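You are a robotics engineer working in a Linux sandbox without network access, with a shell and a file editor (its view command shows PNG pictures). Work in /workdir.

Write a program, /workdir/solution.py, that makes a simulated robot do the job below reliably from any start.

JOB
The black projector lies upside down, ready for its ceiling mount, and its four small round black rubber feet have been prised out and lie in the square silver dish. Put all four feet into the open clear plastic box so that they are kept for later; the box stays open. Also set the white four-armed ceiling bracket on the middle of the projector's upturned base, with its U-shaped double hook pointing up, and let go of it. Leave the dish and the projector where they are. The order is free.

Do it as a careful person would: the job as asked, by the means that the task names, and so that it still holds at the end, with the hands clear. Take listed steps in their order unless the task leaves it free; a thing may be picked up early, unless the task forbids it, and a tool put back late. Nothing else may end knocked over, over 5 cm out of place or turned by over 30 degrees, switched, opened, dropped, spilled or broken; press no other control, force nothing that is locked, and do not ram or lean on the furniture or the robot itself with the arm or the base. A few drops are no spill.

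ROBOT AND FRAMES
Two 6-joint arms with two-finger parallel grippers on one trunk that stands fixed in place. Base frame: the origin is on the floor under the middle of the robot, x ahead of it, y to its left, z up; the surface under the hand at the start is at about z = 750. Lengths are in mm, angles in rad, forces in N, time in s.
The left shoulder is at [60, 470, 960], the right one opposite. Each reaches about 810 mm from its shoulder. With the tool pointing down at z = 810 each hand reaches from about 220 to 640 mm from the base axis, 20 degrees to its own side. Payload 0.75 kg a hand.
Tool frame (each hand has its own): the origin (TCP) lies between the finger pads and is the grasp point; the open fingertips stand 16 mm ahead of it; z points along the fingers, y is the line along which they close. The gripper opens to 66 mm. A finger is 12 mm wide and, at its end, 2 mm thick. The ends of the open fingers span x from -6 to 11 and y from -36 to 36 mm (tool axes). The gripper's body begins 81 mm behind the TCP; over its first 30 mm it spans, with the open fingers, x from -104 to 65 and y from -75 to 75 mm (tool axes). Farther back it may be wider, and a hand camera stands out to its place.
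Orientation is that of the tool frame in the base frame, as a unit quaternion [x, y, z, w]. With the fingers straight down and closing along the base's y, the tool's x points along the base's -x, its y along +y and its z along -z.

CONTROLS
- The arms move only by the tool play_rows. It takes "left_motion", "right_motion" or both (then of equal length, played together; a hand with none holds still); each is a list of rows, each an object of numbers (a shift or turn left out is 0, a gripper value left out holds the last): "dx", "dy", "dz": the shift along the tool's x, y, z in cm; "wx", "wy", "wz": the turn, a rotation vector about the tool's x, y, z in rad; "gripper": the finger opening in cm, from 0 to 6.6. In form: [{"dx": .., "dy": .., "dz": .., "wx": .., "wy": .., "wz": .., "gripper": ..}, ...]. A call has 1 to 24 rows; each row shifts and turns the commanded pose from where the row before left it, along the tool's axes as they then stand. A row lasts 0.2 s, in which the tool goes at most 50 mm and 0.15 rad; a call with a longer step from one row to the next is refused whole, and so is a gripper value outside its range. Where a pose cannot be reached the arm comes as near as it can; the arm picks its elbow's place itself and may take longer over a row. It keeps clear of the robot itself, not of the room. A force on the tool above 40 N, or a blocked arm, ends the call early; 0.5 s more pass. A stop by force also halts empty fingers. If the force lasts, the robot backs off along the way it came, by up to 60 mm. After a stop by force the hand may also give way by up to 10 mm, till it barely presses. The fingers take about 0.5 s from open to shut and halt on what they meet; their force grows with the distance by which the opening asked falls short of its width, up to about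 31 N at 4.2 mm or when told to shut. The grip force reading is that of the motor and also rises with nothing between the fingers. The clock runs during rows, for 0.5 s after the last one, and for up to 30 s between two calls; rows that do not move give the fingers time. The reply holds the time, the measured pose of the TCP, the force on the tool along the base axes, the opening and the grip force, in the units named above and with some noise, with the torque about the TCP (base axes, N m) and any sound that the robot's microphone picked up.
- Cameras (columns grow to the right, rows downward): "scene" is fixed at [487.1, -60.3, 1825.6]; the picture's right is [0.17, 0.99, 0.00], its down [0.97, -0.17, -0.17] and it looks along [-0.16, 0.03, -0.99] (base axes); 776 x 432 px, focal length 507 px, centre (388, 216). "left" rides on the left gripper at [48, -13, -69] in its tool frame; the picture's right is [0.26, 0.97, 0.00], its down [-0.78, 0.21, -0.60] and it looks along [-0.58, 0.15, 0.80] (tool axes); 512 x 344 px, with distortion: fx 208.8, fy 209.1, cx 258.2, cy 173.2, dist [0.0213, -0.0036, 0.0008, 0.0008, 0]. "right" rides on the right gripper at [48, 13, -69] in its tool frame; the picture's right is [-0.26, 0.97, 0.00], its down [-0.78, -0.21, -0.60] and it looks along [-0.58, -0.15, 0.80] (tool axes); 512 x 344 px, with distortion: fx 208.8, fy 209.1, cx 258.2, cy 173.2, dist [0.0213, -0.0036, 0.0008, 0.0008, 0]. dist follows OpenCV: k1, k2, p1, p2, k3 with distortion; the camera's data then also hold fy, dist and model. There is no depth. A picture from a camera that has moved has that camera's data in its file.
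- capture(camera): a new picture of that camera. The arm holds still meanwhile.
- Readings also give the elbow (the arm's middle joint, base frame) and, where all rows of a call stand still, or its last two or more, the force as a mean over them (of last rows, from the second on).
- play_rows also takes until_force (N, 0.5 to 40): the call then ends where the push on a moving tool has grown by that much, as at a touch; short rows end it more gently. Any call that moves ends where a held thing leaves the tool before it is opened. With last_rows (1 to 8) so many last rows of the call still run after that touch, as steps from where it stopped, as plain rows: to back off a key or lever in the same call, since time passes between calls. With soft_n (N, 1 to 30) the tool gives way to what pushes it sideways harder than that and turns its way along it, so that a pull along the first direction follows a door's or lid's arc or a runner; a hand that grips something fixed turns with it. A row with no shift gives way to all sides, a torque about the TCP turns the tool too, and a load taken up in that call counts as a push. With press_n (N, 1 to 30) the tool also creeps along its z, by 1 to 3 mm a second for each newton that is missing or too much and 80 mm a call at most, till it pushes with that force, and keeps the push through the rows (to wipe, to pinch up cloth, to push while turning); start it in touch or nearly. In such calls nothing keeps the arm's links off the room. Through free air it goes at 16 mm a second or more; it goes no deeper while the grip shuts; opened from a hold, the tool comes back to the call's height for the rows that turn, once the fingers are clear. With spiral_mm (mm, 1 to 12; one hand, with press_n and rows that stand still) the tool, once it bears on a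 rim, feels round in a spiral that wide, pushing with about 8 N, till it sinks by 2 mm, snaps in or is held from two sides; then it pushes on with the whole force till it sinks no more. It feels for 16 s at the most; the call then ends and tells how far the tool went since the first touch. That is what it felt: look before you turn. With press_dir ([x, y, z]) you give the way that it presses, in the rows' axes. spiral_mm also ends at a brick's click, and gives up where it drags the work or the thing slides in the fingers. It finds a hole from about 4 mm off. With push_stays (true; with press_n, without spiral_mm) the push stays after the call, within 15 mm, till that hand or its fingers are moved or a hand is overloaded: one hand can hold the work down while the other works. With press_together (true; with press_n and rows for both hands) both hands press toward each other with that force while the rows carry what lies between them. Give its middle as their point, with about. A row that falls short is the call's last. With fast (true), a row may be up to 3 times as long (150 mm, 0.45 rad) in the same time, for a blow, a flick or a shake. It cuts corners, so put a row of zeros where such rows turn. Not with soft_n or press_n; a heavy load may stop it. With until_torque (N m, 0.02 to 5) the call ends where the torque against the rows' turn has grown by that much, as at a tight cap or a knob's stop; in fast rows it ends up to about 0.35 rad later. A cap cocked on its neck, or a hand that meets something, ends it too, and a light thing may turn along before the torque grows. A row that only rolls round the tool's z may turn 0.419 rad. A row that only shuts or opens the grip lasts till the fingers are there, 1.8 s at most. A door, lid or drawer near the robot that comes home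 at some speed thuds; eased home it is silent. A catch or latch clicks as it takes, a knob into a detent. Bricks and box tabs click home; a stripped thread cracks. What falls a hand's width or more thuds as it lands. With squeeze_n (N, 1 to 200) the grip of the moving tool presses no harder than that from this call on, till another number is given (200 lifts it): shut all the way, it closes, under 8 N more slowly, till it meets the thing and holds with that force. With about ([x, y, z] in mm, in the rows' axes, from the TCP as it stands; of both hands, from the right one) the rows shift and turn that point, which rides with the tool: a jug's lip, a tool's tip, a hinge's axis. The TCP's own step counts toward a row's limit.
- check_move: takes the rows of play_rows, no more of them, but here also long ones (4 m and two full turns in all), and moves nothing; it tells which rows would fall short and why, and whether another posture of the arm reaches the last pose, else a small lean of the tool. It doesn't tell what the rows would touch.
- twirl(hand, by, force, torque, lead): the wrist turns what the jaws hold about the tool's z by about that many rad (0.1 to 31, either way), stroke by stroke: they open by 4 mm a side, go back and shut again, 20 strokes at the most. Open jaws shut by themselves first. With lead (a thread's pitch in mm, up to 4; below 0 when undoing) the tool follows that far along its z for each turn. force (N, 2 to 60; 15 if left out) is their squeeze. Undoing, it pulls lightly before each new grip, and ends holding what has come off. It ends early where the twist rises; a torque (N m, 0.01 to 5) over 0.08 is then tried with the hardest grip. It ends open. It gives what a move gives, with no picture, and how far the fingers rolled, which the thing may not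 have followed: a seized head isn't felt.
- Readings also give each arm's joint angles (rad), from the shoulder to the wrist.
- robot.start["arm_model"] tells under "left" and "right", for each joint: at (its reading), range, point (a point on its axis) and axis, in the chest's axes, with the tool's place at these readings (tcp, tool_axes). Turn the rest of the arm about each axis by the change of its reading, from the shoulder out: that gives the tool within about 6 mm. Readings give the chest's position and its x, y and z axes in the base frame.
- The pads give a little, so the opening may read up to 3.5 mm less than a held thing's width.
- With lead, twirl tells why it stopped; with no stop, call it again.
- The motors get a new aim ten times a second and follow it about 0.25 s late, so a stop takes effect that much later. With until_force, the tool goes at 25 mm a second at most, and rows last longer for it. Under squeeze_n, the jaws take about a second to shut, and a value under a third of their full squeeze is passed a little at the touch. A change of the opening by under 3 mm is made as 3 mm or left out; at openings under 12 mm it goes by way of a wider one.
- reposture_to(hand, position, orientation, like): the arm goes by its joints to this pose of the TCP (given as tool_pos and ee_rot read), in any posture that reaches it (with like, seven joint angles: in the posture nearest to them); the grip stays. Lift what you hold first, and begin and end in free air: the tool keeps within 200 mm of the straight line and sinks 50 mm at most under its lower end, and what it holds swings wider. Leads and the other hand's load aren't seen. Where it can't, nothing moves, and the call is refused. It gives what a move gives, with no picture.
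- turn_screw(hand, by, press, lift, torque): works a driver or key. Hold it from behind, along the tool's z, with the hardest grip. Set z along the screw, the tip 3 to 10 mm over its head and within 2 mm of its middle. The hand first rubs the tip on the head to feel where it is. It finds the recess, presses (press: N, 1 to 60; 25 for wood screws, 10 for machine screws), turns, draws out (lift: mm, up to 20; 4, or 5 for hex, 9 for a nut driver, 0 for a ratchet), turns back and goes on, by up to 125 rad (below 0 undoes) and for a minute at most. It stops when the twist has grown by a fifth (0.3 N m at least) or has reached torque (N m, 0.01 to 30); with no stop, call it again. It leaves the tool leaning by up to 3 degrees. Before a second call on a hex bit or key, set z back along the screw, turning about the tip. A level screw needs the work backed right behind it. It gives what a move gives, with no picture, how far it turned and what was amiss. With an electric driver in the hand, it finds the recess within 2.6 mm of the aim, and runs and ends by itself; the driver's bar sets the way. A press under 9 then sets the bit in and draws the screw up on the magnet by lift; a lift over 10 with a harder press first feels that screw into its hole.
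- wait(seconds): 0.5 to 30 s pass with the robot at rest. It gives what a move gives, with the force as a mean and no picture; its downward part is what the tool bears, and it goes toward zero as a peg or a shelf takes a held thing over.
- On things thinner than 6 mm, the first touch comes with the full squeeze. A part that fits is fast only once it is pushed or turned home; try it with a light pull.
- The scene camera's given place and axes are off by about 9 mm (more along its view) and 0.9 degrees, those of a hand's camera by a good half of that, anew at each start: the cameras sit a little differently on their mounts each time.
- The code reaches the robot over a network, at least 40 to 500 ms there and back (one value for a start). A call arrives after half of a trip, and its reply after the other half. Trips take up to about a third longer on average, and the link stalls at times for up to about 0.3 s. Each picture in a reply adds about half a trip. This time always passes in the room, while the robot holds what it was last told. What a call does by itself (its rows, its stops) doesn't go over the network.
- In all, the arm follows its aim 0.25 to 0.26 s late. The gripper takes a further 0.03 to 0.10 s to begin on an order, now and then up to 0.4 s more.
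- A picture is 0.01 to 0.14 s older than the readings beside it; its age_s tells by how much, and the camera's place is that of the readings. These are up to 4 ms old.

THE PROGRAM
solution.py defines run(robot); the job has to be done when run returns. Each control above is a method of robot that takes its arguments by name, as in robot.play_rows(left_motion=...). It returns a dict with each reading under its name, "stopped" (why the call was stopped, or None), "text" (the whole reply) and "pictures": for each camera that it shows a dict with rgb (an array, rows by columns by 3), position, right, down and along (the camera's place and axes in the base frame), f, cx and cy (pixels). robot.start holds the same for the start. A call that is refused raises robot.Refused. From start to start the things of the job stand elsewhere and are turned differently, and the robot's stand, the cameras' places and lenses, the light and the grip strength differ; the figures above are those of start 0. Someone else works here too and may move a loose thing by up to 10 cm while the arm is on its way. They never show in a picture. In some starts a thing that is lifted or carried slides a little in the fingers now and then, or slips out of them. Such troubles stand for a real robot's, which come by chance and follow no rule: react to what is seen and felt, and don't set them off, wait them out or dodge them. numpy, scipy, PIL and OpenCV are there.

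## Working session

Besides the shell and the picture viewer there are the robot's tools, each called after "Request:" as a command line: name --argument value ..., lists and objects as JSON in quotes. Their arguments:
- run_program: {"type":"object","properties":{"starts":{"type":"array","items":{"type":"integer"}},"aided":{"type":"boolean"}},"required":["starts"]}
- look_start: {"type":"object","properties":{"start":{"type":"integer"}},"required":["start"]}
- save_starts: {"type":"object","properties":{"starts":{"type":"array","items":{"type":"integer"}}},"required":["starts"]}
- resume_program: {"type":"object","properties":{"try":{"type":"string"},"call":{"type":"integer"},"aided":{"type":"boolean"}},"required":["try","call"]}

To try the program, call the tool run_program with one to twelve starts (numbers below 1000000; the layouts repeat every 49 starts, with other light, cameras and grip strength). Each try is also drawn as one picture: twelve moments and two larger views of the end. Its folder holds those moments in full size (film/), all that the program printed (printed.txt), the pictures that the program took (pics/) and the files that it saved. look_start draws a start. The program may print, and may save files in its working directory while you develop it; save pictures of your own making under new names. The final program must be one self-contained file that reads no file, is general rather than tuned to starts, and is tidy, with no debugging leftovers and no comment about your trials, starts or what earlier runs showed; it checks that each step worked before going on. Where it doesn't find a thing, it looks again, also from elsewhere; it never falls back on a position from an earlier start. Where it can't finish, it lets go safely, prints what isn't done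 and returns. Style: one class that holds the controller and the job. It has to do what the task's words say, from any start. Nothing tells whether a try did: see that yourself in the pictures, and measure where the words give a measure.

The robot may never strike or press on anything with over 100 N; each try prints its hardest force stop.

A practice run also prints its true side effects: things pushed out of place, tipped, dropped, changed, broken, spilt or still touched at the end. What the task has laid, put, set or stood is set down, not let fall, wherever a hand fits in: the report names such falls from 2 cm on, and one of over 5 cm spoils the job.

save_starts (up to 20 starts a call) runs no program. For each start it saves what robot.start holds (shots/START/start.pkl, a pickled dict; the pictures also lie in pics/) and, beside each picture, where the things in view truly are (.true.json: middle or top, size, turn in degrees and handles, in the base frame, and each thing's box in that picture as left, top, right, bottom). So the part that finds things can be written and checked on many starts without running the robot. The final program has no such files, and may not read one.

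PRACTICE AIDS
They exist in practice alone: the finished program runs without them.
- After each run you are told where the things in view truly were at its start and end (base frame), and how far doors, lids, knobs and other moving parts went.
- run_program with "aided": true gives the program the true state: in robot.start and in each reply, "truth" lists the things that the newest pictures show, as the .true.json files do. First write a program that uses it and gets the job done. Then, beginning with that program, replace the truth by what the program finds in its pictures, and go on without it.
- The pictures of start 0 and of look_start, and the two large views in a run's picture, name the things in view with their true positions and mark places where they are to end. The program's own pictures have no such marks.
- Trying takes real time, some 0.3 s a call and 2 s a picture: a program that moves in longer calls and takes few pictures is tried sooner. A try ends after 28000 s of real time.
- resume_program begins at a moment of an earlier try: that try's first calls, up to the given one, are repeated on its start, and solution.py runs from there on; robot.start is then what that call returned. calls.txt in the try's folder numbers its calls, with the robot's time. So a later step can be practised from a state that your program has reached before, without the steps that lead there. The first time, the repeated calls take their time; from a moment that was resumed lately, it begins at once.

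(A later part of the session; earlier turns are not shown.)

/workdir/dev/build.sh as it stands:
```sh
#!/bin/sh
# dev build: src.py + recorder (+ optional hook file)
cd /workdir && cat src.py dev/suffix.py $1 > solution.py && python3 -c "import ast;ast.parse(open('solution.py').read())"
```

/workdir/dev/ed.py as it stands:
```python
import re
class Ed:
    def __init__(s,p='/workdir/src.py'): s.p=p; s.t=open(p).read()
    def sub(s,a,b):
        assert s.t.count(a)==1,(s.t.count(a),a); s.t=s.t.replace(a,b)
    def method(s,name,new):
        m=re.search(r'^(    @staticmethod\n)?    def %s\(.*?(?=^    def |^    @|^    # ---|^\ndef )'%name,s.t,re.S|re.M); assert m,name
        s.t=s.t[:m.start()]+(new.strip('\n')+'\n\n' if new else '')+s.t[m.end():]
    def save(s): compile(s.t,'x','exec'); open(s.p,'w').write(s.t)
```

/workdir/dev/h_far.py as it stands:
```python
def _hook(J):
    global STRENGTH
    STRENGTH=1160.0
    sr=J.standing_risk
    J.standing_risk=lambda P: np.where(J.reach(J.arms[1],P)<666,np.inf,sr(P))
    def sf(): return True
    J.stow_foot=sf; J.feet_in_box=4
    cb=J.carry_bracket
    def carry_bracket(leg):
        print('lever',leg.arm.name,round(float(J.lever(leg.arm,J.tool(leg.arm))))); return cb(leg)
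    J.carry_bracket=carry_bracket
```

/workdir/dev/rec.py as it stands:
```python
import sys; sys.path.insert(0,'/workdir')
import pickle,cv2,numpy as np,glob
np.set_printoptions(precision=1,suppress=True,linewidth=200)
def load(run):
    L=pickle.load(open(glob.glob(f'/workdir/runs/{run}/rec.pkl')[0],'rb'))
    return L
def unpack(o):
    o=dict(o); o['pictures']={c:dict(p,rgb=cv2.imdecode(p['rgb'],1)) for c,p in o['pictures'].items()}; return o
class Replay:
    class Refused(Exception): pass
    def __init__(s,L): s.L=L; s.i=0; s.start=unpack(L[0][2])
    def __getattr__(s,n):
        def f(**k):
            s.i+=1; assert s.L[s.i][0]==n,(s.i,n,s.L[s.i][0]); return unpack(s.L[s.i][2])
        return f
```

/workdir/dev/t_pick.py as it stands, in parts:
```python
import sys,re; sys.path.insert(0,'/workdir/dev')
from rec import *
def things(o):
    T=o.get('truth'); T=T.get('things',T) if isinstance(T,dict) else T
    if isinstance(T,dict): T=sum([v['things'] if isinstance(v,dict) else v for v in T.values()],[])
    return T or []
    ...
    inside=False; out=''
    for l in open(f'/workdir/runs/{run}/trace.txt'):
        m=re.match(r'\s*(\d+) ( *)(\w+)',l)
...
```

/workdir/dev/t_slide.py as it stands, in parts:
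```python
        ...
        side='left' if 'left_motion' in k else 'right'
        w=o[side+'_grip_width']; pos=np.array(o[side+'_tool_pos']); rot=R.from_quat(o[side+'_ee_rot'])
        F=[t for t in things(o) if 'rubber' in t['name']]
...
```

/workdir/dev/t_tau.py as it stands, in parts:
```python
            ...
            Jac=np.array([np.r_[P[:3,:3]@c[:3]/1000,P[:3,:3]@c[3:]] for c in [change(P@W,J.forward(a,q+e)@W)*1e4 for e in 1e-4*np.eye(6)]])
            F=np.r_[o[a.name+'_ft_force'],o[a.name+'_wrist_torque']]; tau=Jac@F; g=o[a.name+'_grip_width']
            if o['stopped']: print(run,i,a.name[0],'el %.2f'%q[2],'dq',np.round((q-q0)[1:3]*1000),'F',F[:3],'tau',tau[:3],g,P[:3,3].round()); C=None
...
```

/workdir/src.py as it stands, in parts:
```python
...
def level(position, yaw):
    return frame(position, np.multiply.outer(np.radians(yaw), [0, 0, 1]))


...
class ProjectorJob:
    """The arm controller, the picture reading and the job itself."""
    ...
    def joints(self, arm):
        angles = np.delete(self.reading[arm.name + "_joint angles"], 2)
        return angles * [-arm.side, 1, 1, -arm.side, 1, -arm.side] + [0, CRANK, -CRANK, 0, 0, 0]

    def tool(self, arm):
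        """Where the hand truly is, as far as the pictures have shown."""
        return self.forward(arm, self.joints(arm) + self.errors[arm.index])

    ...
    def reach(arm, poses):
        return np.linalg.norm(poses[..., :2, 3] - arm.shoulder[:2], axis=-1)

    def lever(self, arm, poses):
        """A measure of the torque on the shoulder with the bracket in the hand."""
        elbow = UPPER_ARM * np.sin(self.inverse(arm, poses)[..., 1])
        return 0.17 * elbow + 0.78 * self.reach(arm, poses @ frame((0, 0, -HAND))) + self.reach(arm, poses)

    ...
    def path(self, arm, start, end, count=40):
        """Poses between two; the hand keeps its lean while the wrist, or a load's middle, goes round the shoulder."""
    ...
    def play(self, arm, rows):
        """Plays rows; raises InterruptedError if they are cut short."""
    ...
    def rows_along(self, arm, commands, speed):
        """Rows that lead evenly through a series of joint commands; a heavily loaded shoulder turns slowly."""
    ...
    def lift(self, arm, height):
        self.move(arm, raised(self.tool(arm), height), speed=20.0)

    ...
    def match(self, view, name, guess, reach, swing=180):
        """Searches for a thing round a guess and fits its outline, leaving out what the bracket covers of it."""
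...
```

Request:
run_program --starts '[80,88]' --aided true

```text
start 80: the program ran to its end; ended at 257 s after 119 calls; force stops 2, the hardest at 40 N; side effects: none; picture: runs/048_start80/film.png
truly, at the start (base frame, mm): rubber foot middle [362.0, -82.0, 756.0], turned -90.0 degrees; food box middle [368.0, -416.0, 780.0], turned -166.0 degrees; rubber foot middle [362.0, -118.0, 756.0], turned -90.0 degrees; rubber foot middle [398.0, -82.0, 756.0], turned -90.0 degrees; rubber foot middle [398.0, -118.0, 756.0], turned -90.0 degrees; ceiling bracket middle [610.0, -200.0, 775.0], turned -90.0 degrees; projector middle [574.0, 207.0, 810.0], turned -104.0 degrees; screw dish middle [380.0, -100.0, 756.0], turned -90.0 degrees; lens cap middle [404.0, 165.0, 822.0], turned -104.0 degrees; focus ring middle [413.0, 162.0, 822.0], turned to 20.0 degrees (shut 0.0, open 120.0); tilt foot middle [477.0, 215.0, 857.0], turned -104.0 degrees; fourth arm pivot middle [613.0, -260.0, 774.0], turned to -0.0 degrees (shut -60.0, open 40.0); first arm pivot middle [552.0, -197.0, 774.0], turned to 0.0 degrees (shut -60.0, open 40.0); fourth bracket arm middle [626.0, -283.0, 767.0], slid to 0.0 (shut -48.0, open 22.0); first bracket arm middle [531.0, -185.0, 767.0], slid to 0.0 (shut -46.0, open 24.0); bracket yoke middle [610.0, -199.0, 792.0], turned to 0.0 degrees (shut 0.0, open 360.0)
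truly, at the end (base frame, mm): food box middle [368.0, -416.0, 780.0], turned -166.0 degrees; rubber foot middle [398.0, -82.0, 756.0], turned -90.0 degrees; ceiling bracket middle [586.0, 205.0, 889.0], turned 32.0 degrees; projector middle [574.0, 207.0, 810.0], turned -104.0 degrees; screw dish middle [380.0, -100.0, 756.0], turned -90.0 degrees; lid middle [430.0, -650.0, 763.0], turned -90.0 degrees
truly, parts that move: focus ring turns from 0 (shut) to 120 (open) degrees: 20 at the start, 20 to 20 on the way, 20 at the end; fourth arm pivot turns from -60 (shut) to 40 (open) degrees: -0 at the start, -0.2 to 0.2 on the way, -0.1 at the end; first arm pivot turns from -60 (shut) to 40 (open) degrees: 0 at the start, -0.4 to 0.8 on the way, 0.3 at the end; fourth bracket arm slides from -48 (shut) to 22 (open) mm: 0 at the start, -0.1 to 0 on the way, -0.1 at the end; first bracket arm slides from -46 (shut) to 24 (open) mm: 0 at the start, 0 to 0.1 on the way, 0.1 at the end; bracket yoke turns from 0 (shut) to 360 (open) degrees: 0 at the start, 0 to 2.3 on the way, 1.1 at the end; second bracket arm slides from -48 (shut) to 22 (open) mm: -0 at the start, -0 to 0.1 on the way, 0.1 at the end; second arm pivot turns from -60 (shut) to 40 (open) degrees: 0 at the start, 0 to 1.4 on the way, 1.4 at the end
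lever right 1066
lever left 1136
move_bracket was cut short: stopped in row 11 (left hand): the force on the tool passed its limit at 40 N (the readings are from after the stop); the commanded pose is now the measured one
lever left 1133
move_bracket was cut short: stopped in row 11 (left hand): the force on the tool passed its limit at 40 N (the readings are from after the stop); the commanded pose is now the measured one
lever right 967
lever left 1107
calls 120 seated True cpu 24 feet 4

start 88: the program ran to its end; ended at 524 s after 238 calls; force stops 9, the hardest at 40 N; side effects: none; picture: runs/048_start88/film.png
truly, at the start (base frame, mm): rubber foot middle [362.0, -82.0, 756.0], turned -90.0 degrees; food box middle [410.0, -246.0, 780.0], turned -169.0 degrees; rubber foot middle [362.0, -118.0, 756.0], turned -90.0 degrees; rubber foot middle [398.0, -82.0, 756.0], turned -90.0 degrees; rubber foot middle [398.0, -118.0, 756.0], turned -90.0 degrees; ceiling bracket middle [610.0, -200.0, 775.0], turned -90.0 degrees; projector middle [448.0, 226.0, 810.0], turned -73.0 degrees; screw dish middle [380.0, -100.0, 756.0], turned -90.0 degrees; focus ring middle [333.0, 104.0, 822.0], turned to 20.0 degrees (shut 0.0, open 120.0); lens cap middle [324.0, 101.0, 822.0], turned -73.0 degrees; tilt foot middle [361.0, 182.0, 857.0], turned -73.0 degrees; first bracket arm middle [531.0, -185.0, 767.0], slid to 0.0 (shut -46.0, open 24.0); second bracket arm middle [594.0, -117.0, 767.0], slid to -0.0 (shut -48.0, open 22.0); first arm pivot middle [552.0, -197.0, 774.0], turned to 0.0 degrees (shut -60.0, open 40.0); dust filter middle [433.0, 370.0, 817.0], turned -73.0 degrees; second arm pivot middle [607.0, -140.0, 774.0],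 turned to 0.0 degrees (shut -60.0, open 40.0)
truly, at the end (base frame, mm): food box middle [410.0, -246.0, 780.0], turned -169.0 degrees; ceiling bracket middle [437.0, -83.0, 775.0], turned -58.0 degrees; projector middle [448.0, 226.0, 810.0], turned -73.0 degrees; screw dish middle [390.0, -93.0, 756.0], turned -82.0 degrees; lid middle [430.0, -650.0, 763.0], turned -90.0 degrees; dust filter middle [433.0, 370.0, 817.0], turned -73.0 degrees
truly, parts that move: focus ring turns from 0 (shut) to 120 (open) degrees: 20 at the start, 20 to 20 on the way, 20 at the end; first bracket arm slides from -46 (shut) to 24 (open) mm: 0 at the start, 0 to 0.2 on the way, 0.2 at the end; second bracket arm slides from -48 (shut) to 22 (open) mm: -0 at the start, -0 to 0.1 on the way, 0.1 at the end; first arm pivot turns from -60 (shut) to 40 (open) degrees: 0 at the start, 0 to 2.6 on the way, 1.6 at the end; second arm pivot turns from -60 (shut) to 40 (open) degrees: 0 at the start, -0.1 to 1.5 on the way, 1.5 at the end; bracket yoke turns from 0 (shut) to 360 (open) degrees: 0 at the start, -1.7 to 2.5 on the way, 2.3 at the end; fourth arm pivot turns from -60 (shut) to 40 (open) degrees: -0 at the start, -1.3 to -0 on the way, -0.9 at the end; fourth bracket arm slides from -48 (shut) to 22 (open) mm: 0 at the start, -0.1 to 0 on the way, -0 at the end
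lever right 1056
lever left 1148
move_bracket was cut short: stopped in row 8 (left hand): the force on the tool passed its limit at 40 N (the readings are from after the stop); the commanded pose is now the measured one
lever left 1157
move_bracket was cut short: stopped in row 10 (left hand): the force on the tool passed its limit at 40 N (the readings are from after the stop); the commanded pose is now the measured one
lever right 1000
lever left 1106
move_bracket was cut short: stopped in row 9 (left hand): the force on the tool passed its limit at 40 N (the readings are from after the stop); the commanded pose is now the measured one
lever left 1119
move_bracket was cut short: stopped in row 12 (left hand): the force on the tool passed its limit at 40 N (the readings are from after the stop); the commanded pose is now the measured one
lever left 1120
move_bracket was cut short: stopped in row 9 (left hand): the force on the tool passed its limit at 40 N (the readings are from after the stop); the commanded pose is now the measured one
lever left 1113
move_bracket was cut short: stopped in row 9 (left hand): the force on the tool passed its limit at 40 N (the readings are from after the stop); the commanded pose is now the measured one
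lever left 1120
move_bracket was cut short: stopped in row 8 (left hand): the force on the tool passed its limit at 40 N (the readings are from after the stop); the commanded pose is now the measured one
lever left 1117
move_bracket was cut short: stopped in row 9 (left hand): the force on the tool passed its limit at 40 N (the readings are from after the stop); the commanded pose is now the measured one
lever left 1119
move_bracket was cut short: stopped in row 9 (left hand): the force on the tool passed its limit at 40 N (the readings are from after the stop); the commanded pose is now the measured one
Not done: the bracket was not seen on the middle of the projector.
calls 239 seated False cpu 36 feet 4
```

```bash
cd /workdir && cat > dev/h_br.py <<'E'
def _hook(J):
    def sf(): return True
    J.stow_foot=sf; J.feet_in_box=4
    cb=J.carry_bracket
    def carry_bracket(leg):
        print('lever',leg.arm.name,round(float(J.lever(leg.arm,J.tool(leg.arm)))),'elbow %.2f'%J.joints(leg.arm)[2],J.things['bracket'][:2,3].round()); return cb(leg)
    J.carry_bracket=carry_bracket
E
sh dev/build.sh dev/h_br.py; cat > dev/t_lift.py <<'E'
import sys,os; sys.path.insert(0,'/workdir/dev')
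from t_pick import *
from src import *
rows=[]
for run in sorted(os.listdir('/workdir/runs')):
    if run<sys.argv[1] or not os.path.exists(f'/workdir/runs/{run}/rec.pkl'): continue
    L=load(run); J=ProjectorJob(Replay(L))
    for l in open(f'/workdir/runs/{run}/trace.txt'):
        m=re.match(r'\s*(\d+) +carry_bracket\(leg\((\w)',l)
        if m:
            i=int(m[1]); arm=J.arms['RL'.index(m[2])]; J.reading=L[i-1][2]; q=J.joints(arm); T=J.lever(arm,J.tool(arm)); z0=J.tool(arm)[2,3]
            j=i
            while not L[j][2]['stopped'] and len(L[j][1].get(arm.name+'_motion',[]))==24: j+=1
            o=L[i][2]; F=np.array(o[arm.name+'_ft_force'])
            rows.append((run,m[2],float(T),q[1],q[2],'force' in (L[j][2]['stopped'] or ''),F,o[arm.name+'_tool_pos'][2]-z0,j>i))
pickle.dump(rows,open('/tmp/lift.pkl','wb'))
for r in sorted(rows,key=lambda r:-r[2]):
    if r[2]>1055 or r[5]: print(r[0],r[1],'T%d sh%.2f el%.2f'%r[2:5],'STOP' if r[5] else '',r[6],'|%.0f| dz %.0f'%(np.linalg.norm(r[6]),r[7]),r[8])
print(len(rows))
E
```

```text
(no output)
```

Request:
run_program --starts '[88,137]' --aided true

```text
start 88: the program ran to its end; ended at 282 s after 124 calls; force stops 2, the hardest at 40 N; side effects: none; picture: runs/049_start88/film.png
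truly, at the start (base frame, mm): rubber foot middle [362.0, -82.0, 756.0], turned -90.0 degrees; food box middle [410.0, -246.0, 780.0], turned -169.0 degrees; rubber foot middle [362.0, -118.0, 756.0], turned -90.0 degrees; rubber foot middle [398.0, -82.0, 756.0], turned -90.0 degrees; rubber foot middle [398.0, -118.0, 756.0], turned -90.0 degrees; ceiling bracket middle [610.0, -200.0, 775.0], turned -90.0 degrees; projector middle [448.0, 226.0, 810.0], turned -73.0 degrees; screw dish middle [380.0, -100.0, 756.0], turned -90.0 degrees; focus ring middle [333.0, 104.0, 822.0], turned to 20.0 degrees (shut 0.0, open 120.0); lens cap middle [324.0, 101.0, 822.0], turned -73.0 degrees; tilt foot middle [361.0, 182.0, 857.0], turned -73.0 degrees; first bracket arm middle [531.0, -185.0, 767.0], slid to 0.0 (shut -46.0, open 24.0); second bracket arm middle [594.0, -117.0, 767.0], slid to -0.0 (shut -48.0, open 22.0); first arm pivot middle [552.0, -197.0, 774.0], turned to 0.0 degrees (shut -60.0, open 40.0); dust filter middle [433.0, 370.0, 817.0], turned -73.0 degrees; second arm pivot middle [607.0, -140.0, 774.0], turned to 0.0 degrees (shut -60.0, open 40.0)
truly, at the end (base frame, mm): food box middle [410.0, -246.0, 780.0], turned -169.0 degrees; ceiling bracket middle [460.0, 227.0, 889.0], turned -117.0 degrees; projector middle [448.0, 226.0, 810.0], turned -73.0 degrees; screw dish middle [380.0, -100.0, 756.0], turned -90.0 degrees; lid middle [430.0, -650.0, 763.0], turned -90.0 degrees; dust filter middle [433.0, 370.0, 817.0], turned -73.0 degrees; first bracket arm middle [396.0, 276.0, 884.0], slid to 0.1 (shut -46.0, open 24.0); second bracket arm middle [483.0, 308.0, 878.0], slid to 0.1 (shut -48.0, open 22.0); first arm pivot middle [410.0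, 256.0, 890.0], turned to -0.9 degrees (shut -60.0, open 40.0); second arm pivot middle [485.0, 283.0, 885.0], turned to 0.6 degrees (shut -60.0, open 40.0)
truly, parts that move: focus ring turns from 0 (shut) to 120 (open) degrees: 20 at the start, 20 to 20 on the way, 20 at the end; first bracket arm slides from -46 (shut) to 24 (open) mm: 0 at the start, 0 to 0.1 on the way, 0.1 at the end; second bracket arm slides from -48 (shut) to 22 (open) mm: -0 at the start, -0 to 0.1 on the way, 0.1 at the end; first arm pivot turns from -60 (shut) to 40 (open) degrees: 0 at the start, -0.9 to 1.6 on the way, -0.9 at the end; second arm pivot turns from -60 (shut) to 40 (open) degrees: 0 at the start, -0.4 to 0.6 on the way, 0.6 at the end; bracket yoke turns from 0 (shut) to 360 (open) degrees: 0 at the start, -0.7 to 2 on the way, 2 at the end; fourth arm pivot turns from -60 (shut) to 40 (open) degrees: -0 at the start, -0.3 to 0.3 on the way, 0.1 at the end; fourth bracket arm slides from -48 (shut) to 22 (open) mm: 0 at the start, -0.1 to 0 on the way, -0.1 at the end
lever right 1031 elbow 1.19 [ 580. -177.]
lever left 1092 elbow 0.98 [428. -40.]
move_bracket was cut short: stopped in row 12 (left hand): the force on the tool passed its limit at 40 N (the readings are from after the stop); the commanded pose is now the measured one
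lever left 1086 elbow 1.00 [424. -39.]
move_bracket was cut short: stopped in row 12 (left hand): the force on the tool passed its limit at 40 N (the readings are from after the stop); the commanded pose is now the measured one
lever right 1010 elbow 1.07 [418. -39.]
lever left 1086 elbow 1.00 [420. -43.]
calls 125 seated True cpu 20 feet 4

start 137: the program ran to its end; ended at 141 s after 56 calls; force stops 0; side effects: none; picture: runs/049_start137/film.png
truly, at the start (base frame, mm): rubber foot middle [362.0, -82.0, 756.0], turned -90.0 degrees; food box middle [410.0, -246.0, 780.0], turned -169.0 degrees; rubber foot middle [362.0, -118.0, 756.0], turned -90.0 degrees; rubber foot middle [398.0, -82.0, 756.0], turned -90.0 degrees; rubber foot middle [398.0, -118.0, 756.0], turned -90.0 degrees; ceiling bracket middle [610.0, -200.0, 775.0], turned -90.0 degrees; projector middle [448.0, 226.0, 810.0], turned -73.0 degrees; screw dish middle [380.0, -100.0, 756.0], turned -90.0 degrees; lens cap middle [324.0, 101.0, 822.0], turned -73.0 degrees; focus ring middle [333.0, 104.0, 822.0], turned to 20.0 degrees (shut 0.0, open 120.0); tilt foot middle [361.0, 182.0, 857.0], turned -72.0 degrees; first bracket arm middle [531.0, -185.0, 767.0], slid to 0.0 (shut -46.0, open 24.0); bracket yoke middle [610.0, -199.0, 792.0], turned to 0.0 degrees (shut 0.0, open 360.0); fourth arm pivot middle [613.0, -260.0, 774.0], turned to -0.0 degrees (shut -60.0, open 40.0); fourth bracket arm middle [626.0, -283.0, 767.0], slid to 0.0 (shut -48.0, open 22.0); second bracket arm middle [594.0, -117.0, 767.0], slid to -0.0 (shut -48.0, open 22.0)
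truly, at the end (base frame, mm): food box middle [410.0, -246.0, 780.0], turned -169.0 degrees; ceiling bracket middle [458.0, 229.0, 889.0], turned 64.0 degrees; projector middle [448.0, 226.0, 810.0], turned -72.0 degrees; screw dish middle [380.0, -100.0, 756.0], turned -90.0 degrees; lid middle [430.0, -650.0, 763.0], turned -90.0 degrees; dust filter middle [433.0, 370.0, 817.0], turned -72.0 degrees; third bracket arm middle [400.0, 267.0, 884.0], slid to 0.0 (shut -34.0, open 36.0); fourth bracket arm middle [480.0, 310.0, 878.0], slid to -0.0 (shut -48.0, open 22.0); third arm pivot middle [407.0, 258.0, 890.0], turned to 0.8 degrees (shut -60.0, open 40.0); fourth arm pivot middle [482.0, 285.0, 885.0], turned to -0.2 degrees (shut -60.0, open 40.0)
truly, parts that move: focus ring turns from 0 (shut) to 120 (open) degrees: 20 at the start, 20 to 20 on the way, 20 at the end; first bracket arm slides from -46 (shut) to 24 (open) mm: 0 at the start, 0 to 0 on the way, 0 at the end; bracket yoke turns from 0 (shut) to 360 (open) degrees: 0 at the start, 0 to 0.3 on the way, 0.1 at the end; fourth arm pivot turns from -60 (shut) to 40 (open) degrees: -0 at the start, -0.2 to -0 on the way, -0.2 at the end; fourth bracket arm slides from -48 (shut) to 22 (open) mm: 0 at the start, 0 to 0 on the way, -0 at the end; second bracket arm slides from -48 (shut) to 22 (open) mm: -0 at the start, -0 to -0 on the way, 0 at the end; third arm pivot turns from -60 (shut) to 40 (open) degrees: -0 at the start, -0.5 to 0.8 on the way, 0.8 at the end; third bracket arm slides from -34 (shut) to 36 (open) mm: -0 at the start, -0 to -0 on the way, 0 at the end
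lever right 1059 elbow 1.08 [ 608. -201.]
lever left 1084 elbow 1.01 [415. -47.]
calls 57 seated True cpu 16 feet 4
```

```bash
cd /workdir && python dev/t_lift.py 033
```

```text
048_start88 L T1159 sh1.14 el0.89 STOP [-0.6 -0.1  0.2] |1| dz 0 False
048_start88 L T1152 sh1.12 el0.92 STOP [-0.1 -0.2  0.4] |0| dz 0 False
048_start80 L T1136 sh1.10 el0.98 STOP [ 2.8 -3.2  0.2] |4| dz 0 False
048_start80 L T1132 sh1.10 el0.99 STOP [-0.7  1.1  0.9] |2| dz 0 False
048_start88 L T1122 sh1.09 el1.06 STOP [ 0.1 -0.4 -0.3] |1| dz 1 False
048_start88 L T1121 sh1.11 el1.08 STOP [-0.7  0.5  0.4] |1| dz 1 False
048_start88 L T1121 sh1.08 el1.07 STOP [ 1.2 -2.1  0.1] |2| dz 1 False
048_start88 L T1120 sh1.11 el1.07 STOP [-3.4  3.2  0.1] |5| dz -0 False
048_start88 L T1118 sh1.10 el1.08 STOP [-0.7 -0.4  1.3] |2| dz 0 False
048_start88 L T1114 sh1.10 el1.10 STOP [-0.3  0.3 -0.1] |0| dz 1 False
033_start56 L T1114 sh1.08 el1.05  [ -0.4   0.9 -14.3] |14| dz 150 True
046_start42 L T1111 sh1.08 el0.90  [-7.8  9.3 -8.5] |15| dz 151 True
033_start63 L T1111 sh1.26 el0.76  [ -0.2   2.4 -13.3] |14| dz 148 True
047_start142 L T1109 sh1.05 el1.04  [  9.3 -14.9  -7. ] |19| dz 151 True
048_start88 L T1108 sh1.07 el1.14 STOP [-1.4  0.8  0.5] |2| dz 2 False
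034_start63 L T1108 sh1.08 el0.91  [-4.1  5.  -6.3] |9| dz 152 True
046_start48 L T1106 sh1.07 el0.97  [ 2.7 -5.4  1.6] |6| dz 134 False
048_start80 L T1105 sh1.08 el1.14  [ 13.1 -14.7 -10.7] |22| dz 136 True
046_start48 L T1103 sh1.06 el0.99  [  7.4 -13.5  -1.2] |15| dz 150 True
035_start111 L T1103 sh1.05 el1.09 STOP [ 6.  -6.2  0.2] |9| dz -0 False
036_start154 L T1103 sh1.06 el1.08  [ -0.4  -0.8 -15.2] |15| dz 151 True
035_start105 L T1102 sh1.05 el1.05  [  7.6 -13.9  -8. ] |18| dz 152 True
036_start161 L T1101 sh1.05 el1.08  [  0.6  -1.4 -14.9] |15| dz 151 True
034_start129 L T1099 sh1.08 el0.94  [ 3.4 -4.3 -3.8] |7| dz 151 True
035_start122 L T1098 sh1.03 el1.11  [  0.9  -1.8 -14.4] |15| dz 152 True
035_start109 L T1098 sh1.05 el1.04  [ -1.3   0.7 -10.3] |10| dz 152 True
049_start88 L T1095 sh1.05 el0.98 STOP [ 4.8 -5.7 -0.5] |7| dz 4 False
046_start39 L T1095 sh1.04 el1.03  [ 7.6 -9.9 -4.8] |13| dz 150 True
049_start88 L T1090 sh1.04 el1.00 STOP [ 3.7 -4.2 -0.4] |6| dz 11 False
049_start88 L T1089 sh1.04 el1.00  [ 3.3 -4.2 -4. ] |7| dz 150 False
035_start111 L T1088 sh1.04 el1.17  [ -0.8  -1.2 -15.6] |16| dz 142 True
049_start137 L T1085 sh1.02 el1.01  [-1.   0.6 -6.6] |7| dz 151 True
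033_start80 L T1081 sh1.04 el0.99  [ 3.6 -3.6 -4.3] |7| dz 149 True
047_start44 L T1081 sh1.01 el1.14  [  0.2   0.6 -15. ] |15| dz 150 True
046_start43 R T1079 sh1.04 el1.10  [  0.7   0.  -13.3] |13| dz 152 True
047_start93 L T1078 sh1.01 el1.14  [ -0.9   1.1 -14.5] |15| dz 152 True
036_start164 L T1074 sh1.03 el1.01  [-1.1  1.7 -6.9] |7| dz 150 True
035_start102 L T1069 sh1.01 el1.14  [  0.3  -2.4 -12.5] |13| dz 152 True
048_start80 R T1067 sh1.04 el1.06  [-11.1  -3.3  -4.9] |13| dz 57 False
049_start137 R T1064 sh1.03 el1.08  [ 6.5  1.7 -4. ] |8| dz 103 False
035_start117 R T1061 sh1.01 el1.14  [-2.1 -1.9 -7.6] |8| dz 130 True
035_start115 L T1060 sh0.99 el1.09  [ 6.4 -9.2 -2.9] |12| dz 149 True
048_start88 R T1059 sh1.01 el1.04  [-5.6 -2.  -6.3] |9| dz 72 False
047_start41 L T1055 sh0.97 el1.20  [  0.7  -2.  -14.6] |15| dz 154 True
162
```

```bash
cd /workdir && cat > /tmp/e.py <<'E'
import sys; sys.path.insert(0,'/workdir/dev')
from ed import Ed
e=Ed()
e.sub("(880, 1000), (0.06, 0.012))","(880, 1000, 1070), (0.06, 0.012, 0.004))")
e.save()
E
python /tmp/e.py; sed -i 's/    J.carry_bracket=carry_bracket/    J.carry_bracket=carry_bracket\n    rp=J.repeat; J.repeat=lambda s,n,*a: rp(s,min(n,5),*a)/' dev/h_far.py; sh dev/build.sh dev/h_far.py
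```

```text
(no output)
```

Request:
run_program --starts '[88]' --aided true

```text
start 88: the program ran to its end; ended at 315 s after 125 calls; force stops 4, the hardest at 40 N; side effects: none; picture: runs/050_start88/film.png
truly, at the start (base frame, mm): rubber foot middle [362.0, -82.0, 756.0], turned -90.0 degrees; food box middle [410.0, -246.0, 780.0], turned -169.0 degrees; rubber foot middle [362.0, -118.0, 756.0], turned -90.0 degrees; rubber foot middle [398.0, -82.0, 756.0], turned -90.0 degrees; rubber foot middle [398.0, -118.0, 756.0], turned -90.0 degrees; ceiling bracket middle [610.0, -200.0, 775.0], turned -90.0 degrees; projector middle [448.0, 226.0, 810.0], turned -73.0 degrees; screw dish middle [380.0, -100.0, 756.0], turned -90.0 degrees; focus ring middle [333.0, 104.0, 822.0], turned to 20.0 degrees (shut 0.0, open 120.0); lens cap middle [324.0, 101.0, 822.0], turned -73.0 degrees; tilt foot middle [361.0, 182.0, 857.0], turned -73.0 degrees; first bracket arm middle [531.0, -185.0, 767.0], slid to 0.0 (shut -46.0, open 24.0); second bracket arm middle [594.0, -117.0, 767.0], slid to -0.0 (shut -48.0, open 22.0); first arm pivot middle [552.0, -197.0, 774.0], turned to 0.0 degrees (shut -60.0, open 40.0); dust filter middle [433.0, 370.0, 817.0], turned -73.0 degrees; second arm pivot middle [607.0, -140.0, 774.0], turned to 0.0 degrees (shut -60.0, open 40.0)
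truly, at the end (base frame, mm): rubber foot middle [363.0, -81.0, 756.0], turned -89.0 degrees; food box middle [410.0, -246.0, 780.0], turned -169.0 degrees; rubber foot middle [364.0, -117.0, 756.0], turned -89.0 degrees; ceiling bracket middle [426.0, -93.0, 775.0], turned -54.0 degrees; projector middle [448.0, 226.0, 810.0], turned -73.0 degrees; screw dish middle [381.0, -99.0, 756.0], turned -89.0 degrees; lid middle [430.0, -650.0, 763.0], turned -90.0 degrees; dust filter middle [433.0, 370.0, 817.0], turned -73.0 degrees
truly, parts that move: focus ring turns from 0 (shut) to 120 (open) degrees: 20 at the start, 20 to 20 on the way, 20 at the end; first bracket arm slides from -46 (shut) to 24 (open) mm: 0 at the start, 0 to 0.1 on the way, 0 at the end; second bracket arm slides from -48 (shut) to 22 (open) mm: -0 at the start, -0 to -0 on the way, -0 at the end; first arm pivot turns from -60 (shut) to 40 (open) degrees: 0 at the start, 0 to 1.5 on the way, 1.1 at the end; second arm pivot turns from -60 (shut) to 40 (open) degrees: 0 at the start, 0 to 0.9 on the way, 0.8 at the end; bracket yoke turns from 0 (shut) to 360 (open) degrees: 0 at the start, -0.6 to 2.5 on the way, 2.5 at the end; fourth arm pivot turns from -60 (shut) to 40 (open) degrees: -0 at the start, -0.8 to -0 on the way, -0.6 at the end; fourth bracket arm slides from -48 (shut) to 22 (open) mm: 0 at the start, 0 to 0 on the way, -0 at the end
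lever right 1056
lever left 1144
move_bracket was cut short: stopped in row 4 (left hand): the force on the tool passed its limit at 40 N (the readings are from after the stop); the commanded pose is now the measured one
lever left 1127
move_bracket was cut short: stopped in row 21 (left hand): the force on the tool passed its limit at 40 N (the readings are from after the stop); the commanded pose is now the measured one
lever left 1113
move_bracket was cut short: stopped in row 24 (left hand): the force on the tool passed its limit at 40 N (the readings are from after the stop); the commanded pose is now the measured one
lever left 1112
move_bracket was cut short: stopped in row 21 (left hand): the force on the tool passed its limit at 40 N (the readings are from after the stop); the commanded pose is now the measured one
Not done: the bracket was not seen on the middle of the projector.
calls 126 seated False cpu 18 feet 4
```

```bash
cd /workdir && cat > /tmp/e.py <<'E'
import sys; sys.path.insert(0,'/workdir/dev')
from ed import Ed
e=Ed()
e.sub("(880, 1000, 1070), (0.06, 0.012, 0.004))","(880, 1000), (0.06, 0.012))")
e.save()
E
python /tmp/e.py; cat > dev/h_meas.py <<'E'
def _hook(J):
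    global STRENGTH
    STRENGTH=1160.0
    sr=J.standing_risk
    J.standing_risk=lambda P: np.where(J.reach(J.arms[1],P)<655,np.inf,sr(P))
    def sf(): return True
    J.stow_foot=sf; J.feet_in_box=4
    cb=J.carry_bracket; f=open('meas.txt','w')
    def carry_bracket(leg):
        arm=leg.arm
        if arm.name=='right': return cb(leg)
        q0=J.joints(arm); z0=J.tool(arm)[2,3]; print('lever',J.lever(arm,J.tool(arm)),q0,file=f)
        def step(d):
            c=arm.command+np.array(d)/1e3
            J.play(arm,J.rows_along(arm,np.array([arm.command,c]),16.0)+[{"dx":0.0}]*3); arm.command=c
            F=J.reading['left_ft_force']@level((0,0,0),np.degrees(q0[0]))[:3,:3]; M=J.reading['left_wrist_torque']@level((0,0,0),np.degrees(q0[0]))[:3,:3]
            print(d,'lead',((c-J.joints(arm))*1e3).round(),'dq',((J.joints(arm)-q0)*1e3).round(),'dz %.0f'%(J.tool(arm)[2,3]-z0),F.round(1),'|%.0f|'%np.linalg.norm(F),M.round(1),file=f,flush=True)
        try:
            step([0,0,0,0,0,0])
            for k in range(3): step([0,-10,-15,0,0,0])
            for k in range(5): step([0,-8,-8,0,0,0])
            for k in range(3): step([0,-8,8,0,0,0])
            for k in range(5): step([0,-8,-8,0,8,0])
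        except InterruptedError as e: print(e,file=f,flush=True)
        raise RuntimeError('end')
    J.carry_bracket=carry_bracket
E
sh dev/build.sh dev/h_meas.py
```

```text
(no output)
```

Request:
run_program --starts '[88]' --aided true

```text
start 88: the program ran to its end; ended at 100 s after 47 calls; force stops 1, the hardest at 40 N; side effects: yoke is still touched; bracket does not stay where it was left; picture: runs/051_start88/film.png
truly, at the start (base frame, mm): rubber foot middle [362.0, -82.0, 756.0], turned -90.0 degrees; food box middle [410.0, -246.0, 780.0], turned -169.0 degrees; rubber foot middle [362.0, -118.0, 756.0], turned -90.0 degrees; rubber foot middle [398.0, -82.0, 756.0], turned -90.0 degrees; rubber foot middle [398.0, -118.0, 756.0], turned -90.0 degrees; ceiling bracket middle [610.0, -200.0, 775.0], turned -90.0 degrees; projector middle [448.0, 226.0, 810.0], turned -73.0 degrees; screw dish middle [380.0, -100.0, 756.0], turned -90.0 degrees; focus ring middle [333.0, 104.0, 822.0], turned to 20.0 degrees (shut 0.0, open 120.0); lens cap middle [324.0, 101.0, 822.0], turned -73.0 degrees; tilt foot middle [361.0, 182.0, 857.0], turned -73.0 degrees; first bracket arm middle [531.0, -185.0, 767.0], slid to 0.0 (shut -46.0, open 24.0); second bracket arm middle [594.0, -117.0, 767.0], slid to -0.0 (shut -48.0, open 22.0); first arm pivot middle [552.0, -197.0, 774.0], turned to 0.0 degrees (shut -60.0, open 40.0); dust filter middle [433.0, 370.0, 817.0], turned -73.0 degrees; second arm pivot middle [607.0, -140.0, 774.0], turned to 0.0 degrees (shut -60.0, open 40.0)
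truly, at the end (base frame, mm): rubber foot middle [362.0, -82.0, 756.0], turned -90.0 degrees; food box middle [410.0, -246.0, 780.0], turned -169.0 degrees; rubber foot middle [362.0, -118.0, 756.0], turned -90.0 degrees; rubber foot middle [398.0, -82.0, 756.0], turned -90.0 degrees; ceiling bracket middle [448.0, -99.0, 807.0], turned -42.0 degrees; projector middle [448.0, 226.0, 810.0], turned -73.0 degrees; screw dish middle [380.0, -100.0, 756.0], turned -90.0 degrees; bracket yoke middle [447.0, -97.0, 824.0], turned to -0.3 degrees (shut 0.0, open 360.0); first arm pivot middle [406.0, -140.0, 807.0], turned to 1.2 degrees (shut -60.0, open 40.0); third arm pivot middle [489.0, -58.0, 805.0], turned to -0.3 degrees (shut -60.0, open 40.0); second arm pivot middle [401.0, -61.0, 801.0], turned to 0.7 degrees (shut -60.0, open 40.0); third bracket arm middle [501.0, -55.0, 799.0], slid to -0.0 (shut -34.0, open 36.0); first bracket arm middle [384.0, -148.0, 800.0], slid to 0.0 (shut -46.0, open 24.0); fourth bracket arm middle [520.0, -143.0, 806.0], slid to -0.0 (shut -48.0, open 22.0); second bracket arm middle [376.0, -56.0, 793.0], slid to 0.0 (shut -48.0, open 22.0); tilt foot middle [361.0, 182.0, 857.0], turned -73.0 degrees
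truly, parts that move: focus ring turns from 0 (shut) to 120 (open) degrees: 20 at the start, 20 to 20 on the way, 20 at the end; first bracket arm slides from -46 (shut) to 24 (open) mm: 0 at the start, 0 to 0 on the way, 0 at the end; second bracket arm slides from -48 (shut) to 22 (open) mm: -0 at the start, -0 to -0 on the way, 0 at the end; first arm pivot turns from -60 (shut) to 40 (open) degrees: 0 at the start, -0.1 to 1.2 on the way, 1.2 at the end; second arm pivot turns from -60 (shut) to 40 (open) degrees: 0 at the start, 0 to 0.8 on the way, 0.7 at the end; bracket yoke turns from 0 (shut) to 360 (open) degrees: 0 at the start, -0.6 to 0.4 on the way, -0.3 at the end; fourth arm pivot turns from -60 (shut) to 40 (open) degrees: -0 at the start, -0.3 to -0 on the way, -0.3 at the end; fourth bracket arm slides from -48 (shut) to 22 (open) mm: 0 at the start, 0 to 0 on the way, -0 at the end
             ~~~~~~~^^
  File "solution.py", line 1196, in run
    self.repeat(self.move_bracket, 12)
    ~~~~~~~~~~~^^^^^^^^^^^^^^^^^^^^^^^
  File "solution.py", line 1186, in repeat
    if self.attempt(step, *args):
       ~~~~~~~~~~~~^^^^^^^^^^^^^
  File "solution.py", line 377, in attempt
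    return step(*args)
  File "solution.py", line 1238, in g
    try: r=f(*a,**k)
           ~^^^^^^^^
  File "solution.py", line 1176, in move_bracket
    self.carry_bracket(leg)
    ~~~~~~~~~~~~~~~~~~^^^^^
  File "solution.py", line 1282, in carry_bracket
    raise RuntimeError('end')
RuntimeError: end

calls 48 seated False cpu 10 feet 4
```

```bash
cd /workdir && cat runs/051_start88/meas.txt
```

```text
lever 1130.6679649177772 [-0.929  1.098  0.944 -0.356  0.428  0.501]
[0, 0, 0, 0, 0, 0] lead [ -1. -32.   0.  -6. -12.  -2.] dq [ 0.  0.  0.  0. -2.  2.] dz 0 [ 4.7  0.1 -0.5] |5| [ 0.2  0.4 -0.2]
[0, -10, -15, 0, 0, 0] lead [ -1. -42.  -6.  -8. -10.   5.] dq [ 0.  0. -9.  2. -4. -5.] dz 4 [-16.4  -0.4  -3.8] |17| [ 0.  -0.4  0.2]
[0, -10, -15, 0, 0, 0] lead [ -1. -51.  -9.  -1.  -8.  -3.] dq [  0.  -1. -21.  -5.  -6.   3.] dz 10 [-1.4 -0.2 -6.2] |6| [ 0.1  0.2 -0.1]
[0, -10, -15, 0, 0, 0] lead [ -1. -61. -13.   6. -10. -12.] dq [  0.  -1. -32. -12.  -4.  12.] dz 14 [-0.9 -1.5 -9.8] |10| [ 0.2 -0.2  0. ]
[0, -8, -8, 0, 0, 0] lead [ -1. -67. -20.   3.  -7. -10.] dq [  0.  -3. -33.  -9.  -7.  10.] dz 16 [  4.   -1.  -12.5] |13| [ 0.1  0.  -0. ]
[0, -8, -8, 0, 0, 0] lead [ -1. -75. -21.   1.  -5.  -5.] dq [  0.  -3. -40.  -7.  -9.   5.] dz 19 [  9.2   0.3 -13.9] |17| [-0.   0.3 -0.2]
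[0, -8, -8, 0, 0, 0] lead [ -1. -81. -16.   3. -12.  -7.] dq [  0.  -5. -53.  -9.  -2.   7.] dz 25 [  5.9  -0.  -17.1] |18| [ 0.  -0.3  0.2]
[0, -8, -8, 0, 0, 0] lead [ -1. -87. -16.  -4.  -8.  -2.] dq [  0.  -7. -61.  -2.  -6.   2.] dz 30 [  8.2   0.5 -16.5] |18| [ 0.1 -0.2  0. ]
stopped in row 4 (left hand): the force on the tool passed its limit at 40 N (the readings are from after the stop); the commanded pose is now the measured one
```

```bash
cd /workdir && awk 'length>120' src.py | head; wc -l src.py; cp src.py solution.py; python -c "import ast;ast.parse(open('solution.py').read())"; grep -n "open(\|np.save\|imwrite\|pickle" solution.py; ls; ls dev; ls runs | tail -5
```

```text
1209 src.py
dev
pics
runs
shots
solution.py
src.py
start0
base.py
build.sh
calls.py
ed.py
ends.py
fingfit.py
geo.py
h_br.py
h_cling.py
h_corner.py
h_drop.py
h_far.py
h_keep.py
h_meas.py
h_stick.py
h_stick2.py
h_yaw.py
mkviews.py
mont.py
pics.py
pin.sh
rec.py
see.py
sheet.py
src_v1.py
src_v10.py
src_v11.py
src_v12.py
src_v2.py
src_v3.py
src_v4.py
src_v5.py
src_v6.py
src_v7.py
src_v8.py
src_v9.py
suffix.py
t_17.py
t_41.py
t_44.py
t_44b.py
t_44c.py
t_bundle.py
t_cling.py
t_det.py
t_dish.py
t_drag.py
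t_drop.py
t_end.py
t_false.py
t_feet.py
t_feet_stat.py
t_final.py
t_final2.py
t_fric.py
t_hand.py
t_lag.py
t_lift.py
t_mount.py
t_mount2.py
t_none.py
t_off.py
t_phase.py
t_pick.py
t_plan.py
t_plan2.py
t_plan3.py
t_plan4.py
t_plan5.py
t_rel.py
t_scene.py
t_scene2.py
t_slide.py
t_stop.py
t_tau.py
tab.py
td.sh
tr.sh
truth.py
048_start88
049_start137
049_start88
050_start88
051_start88
```

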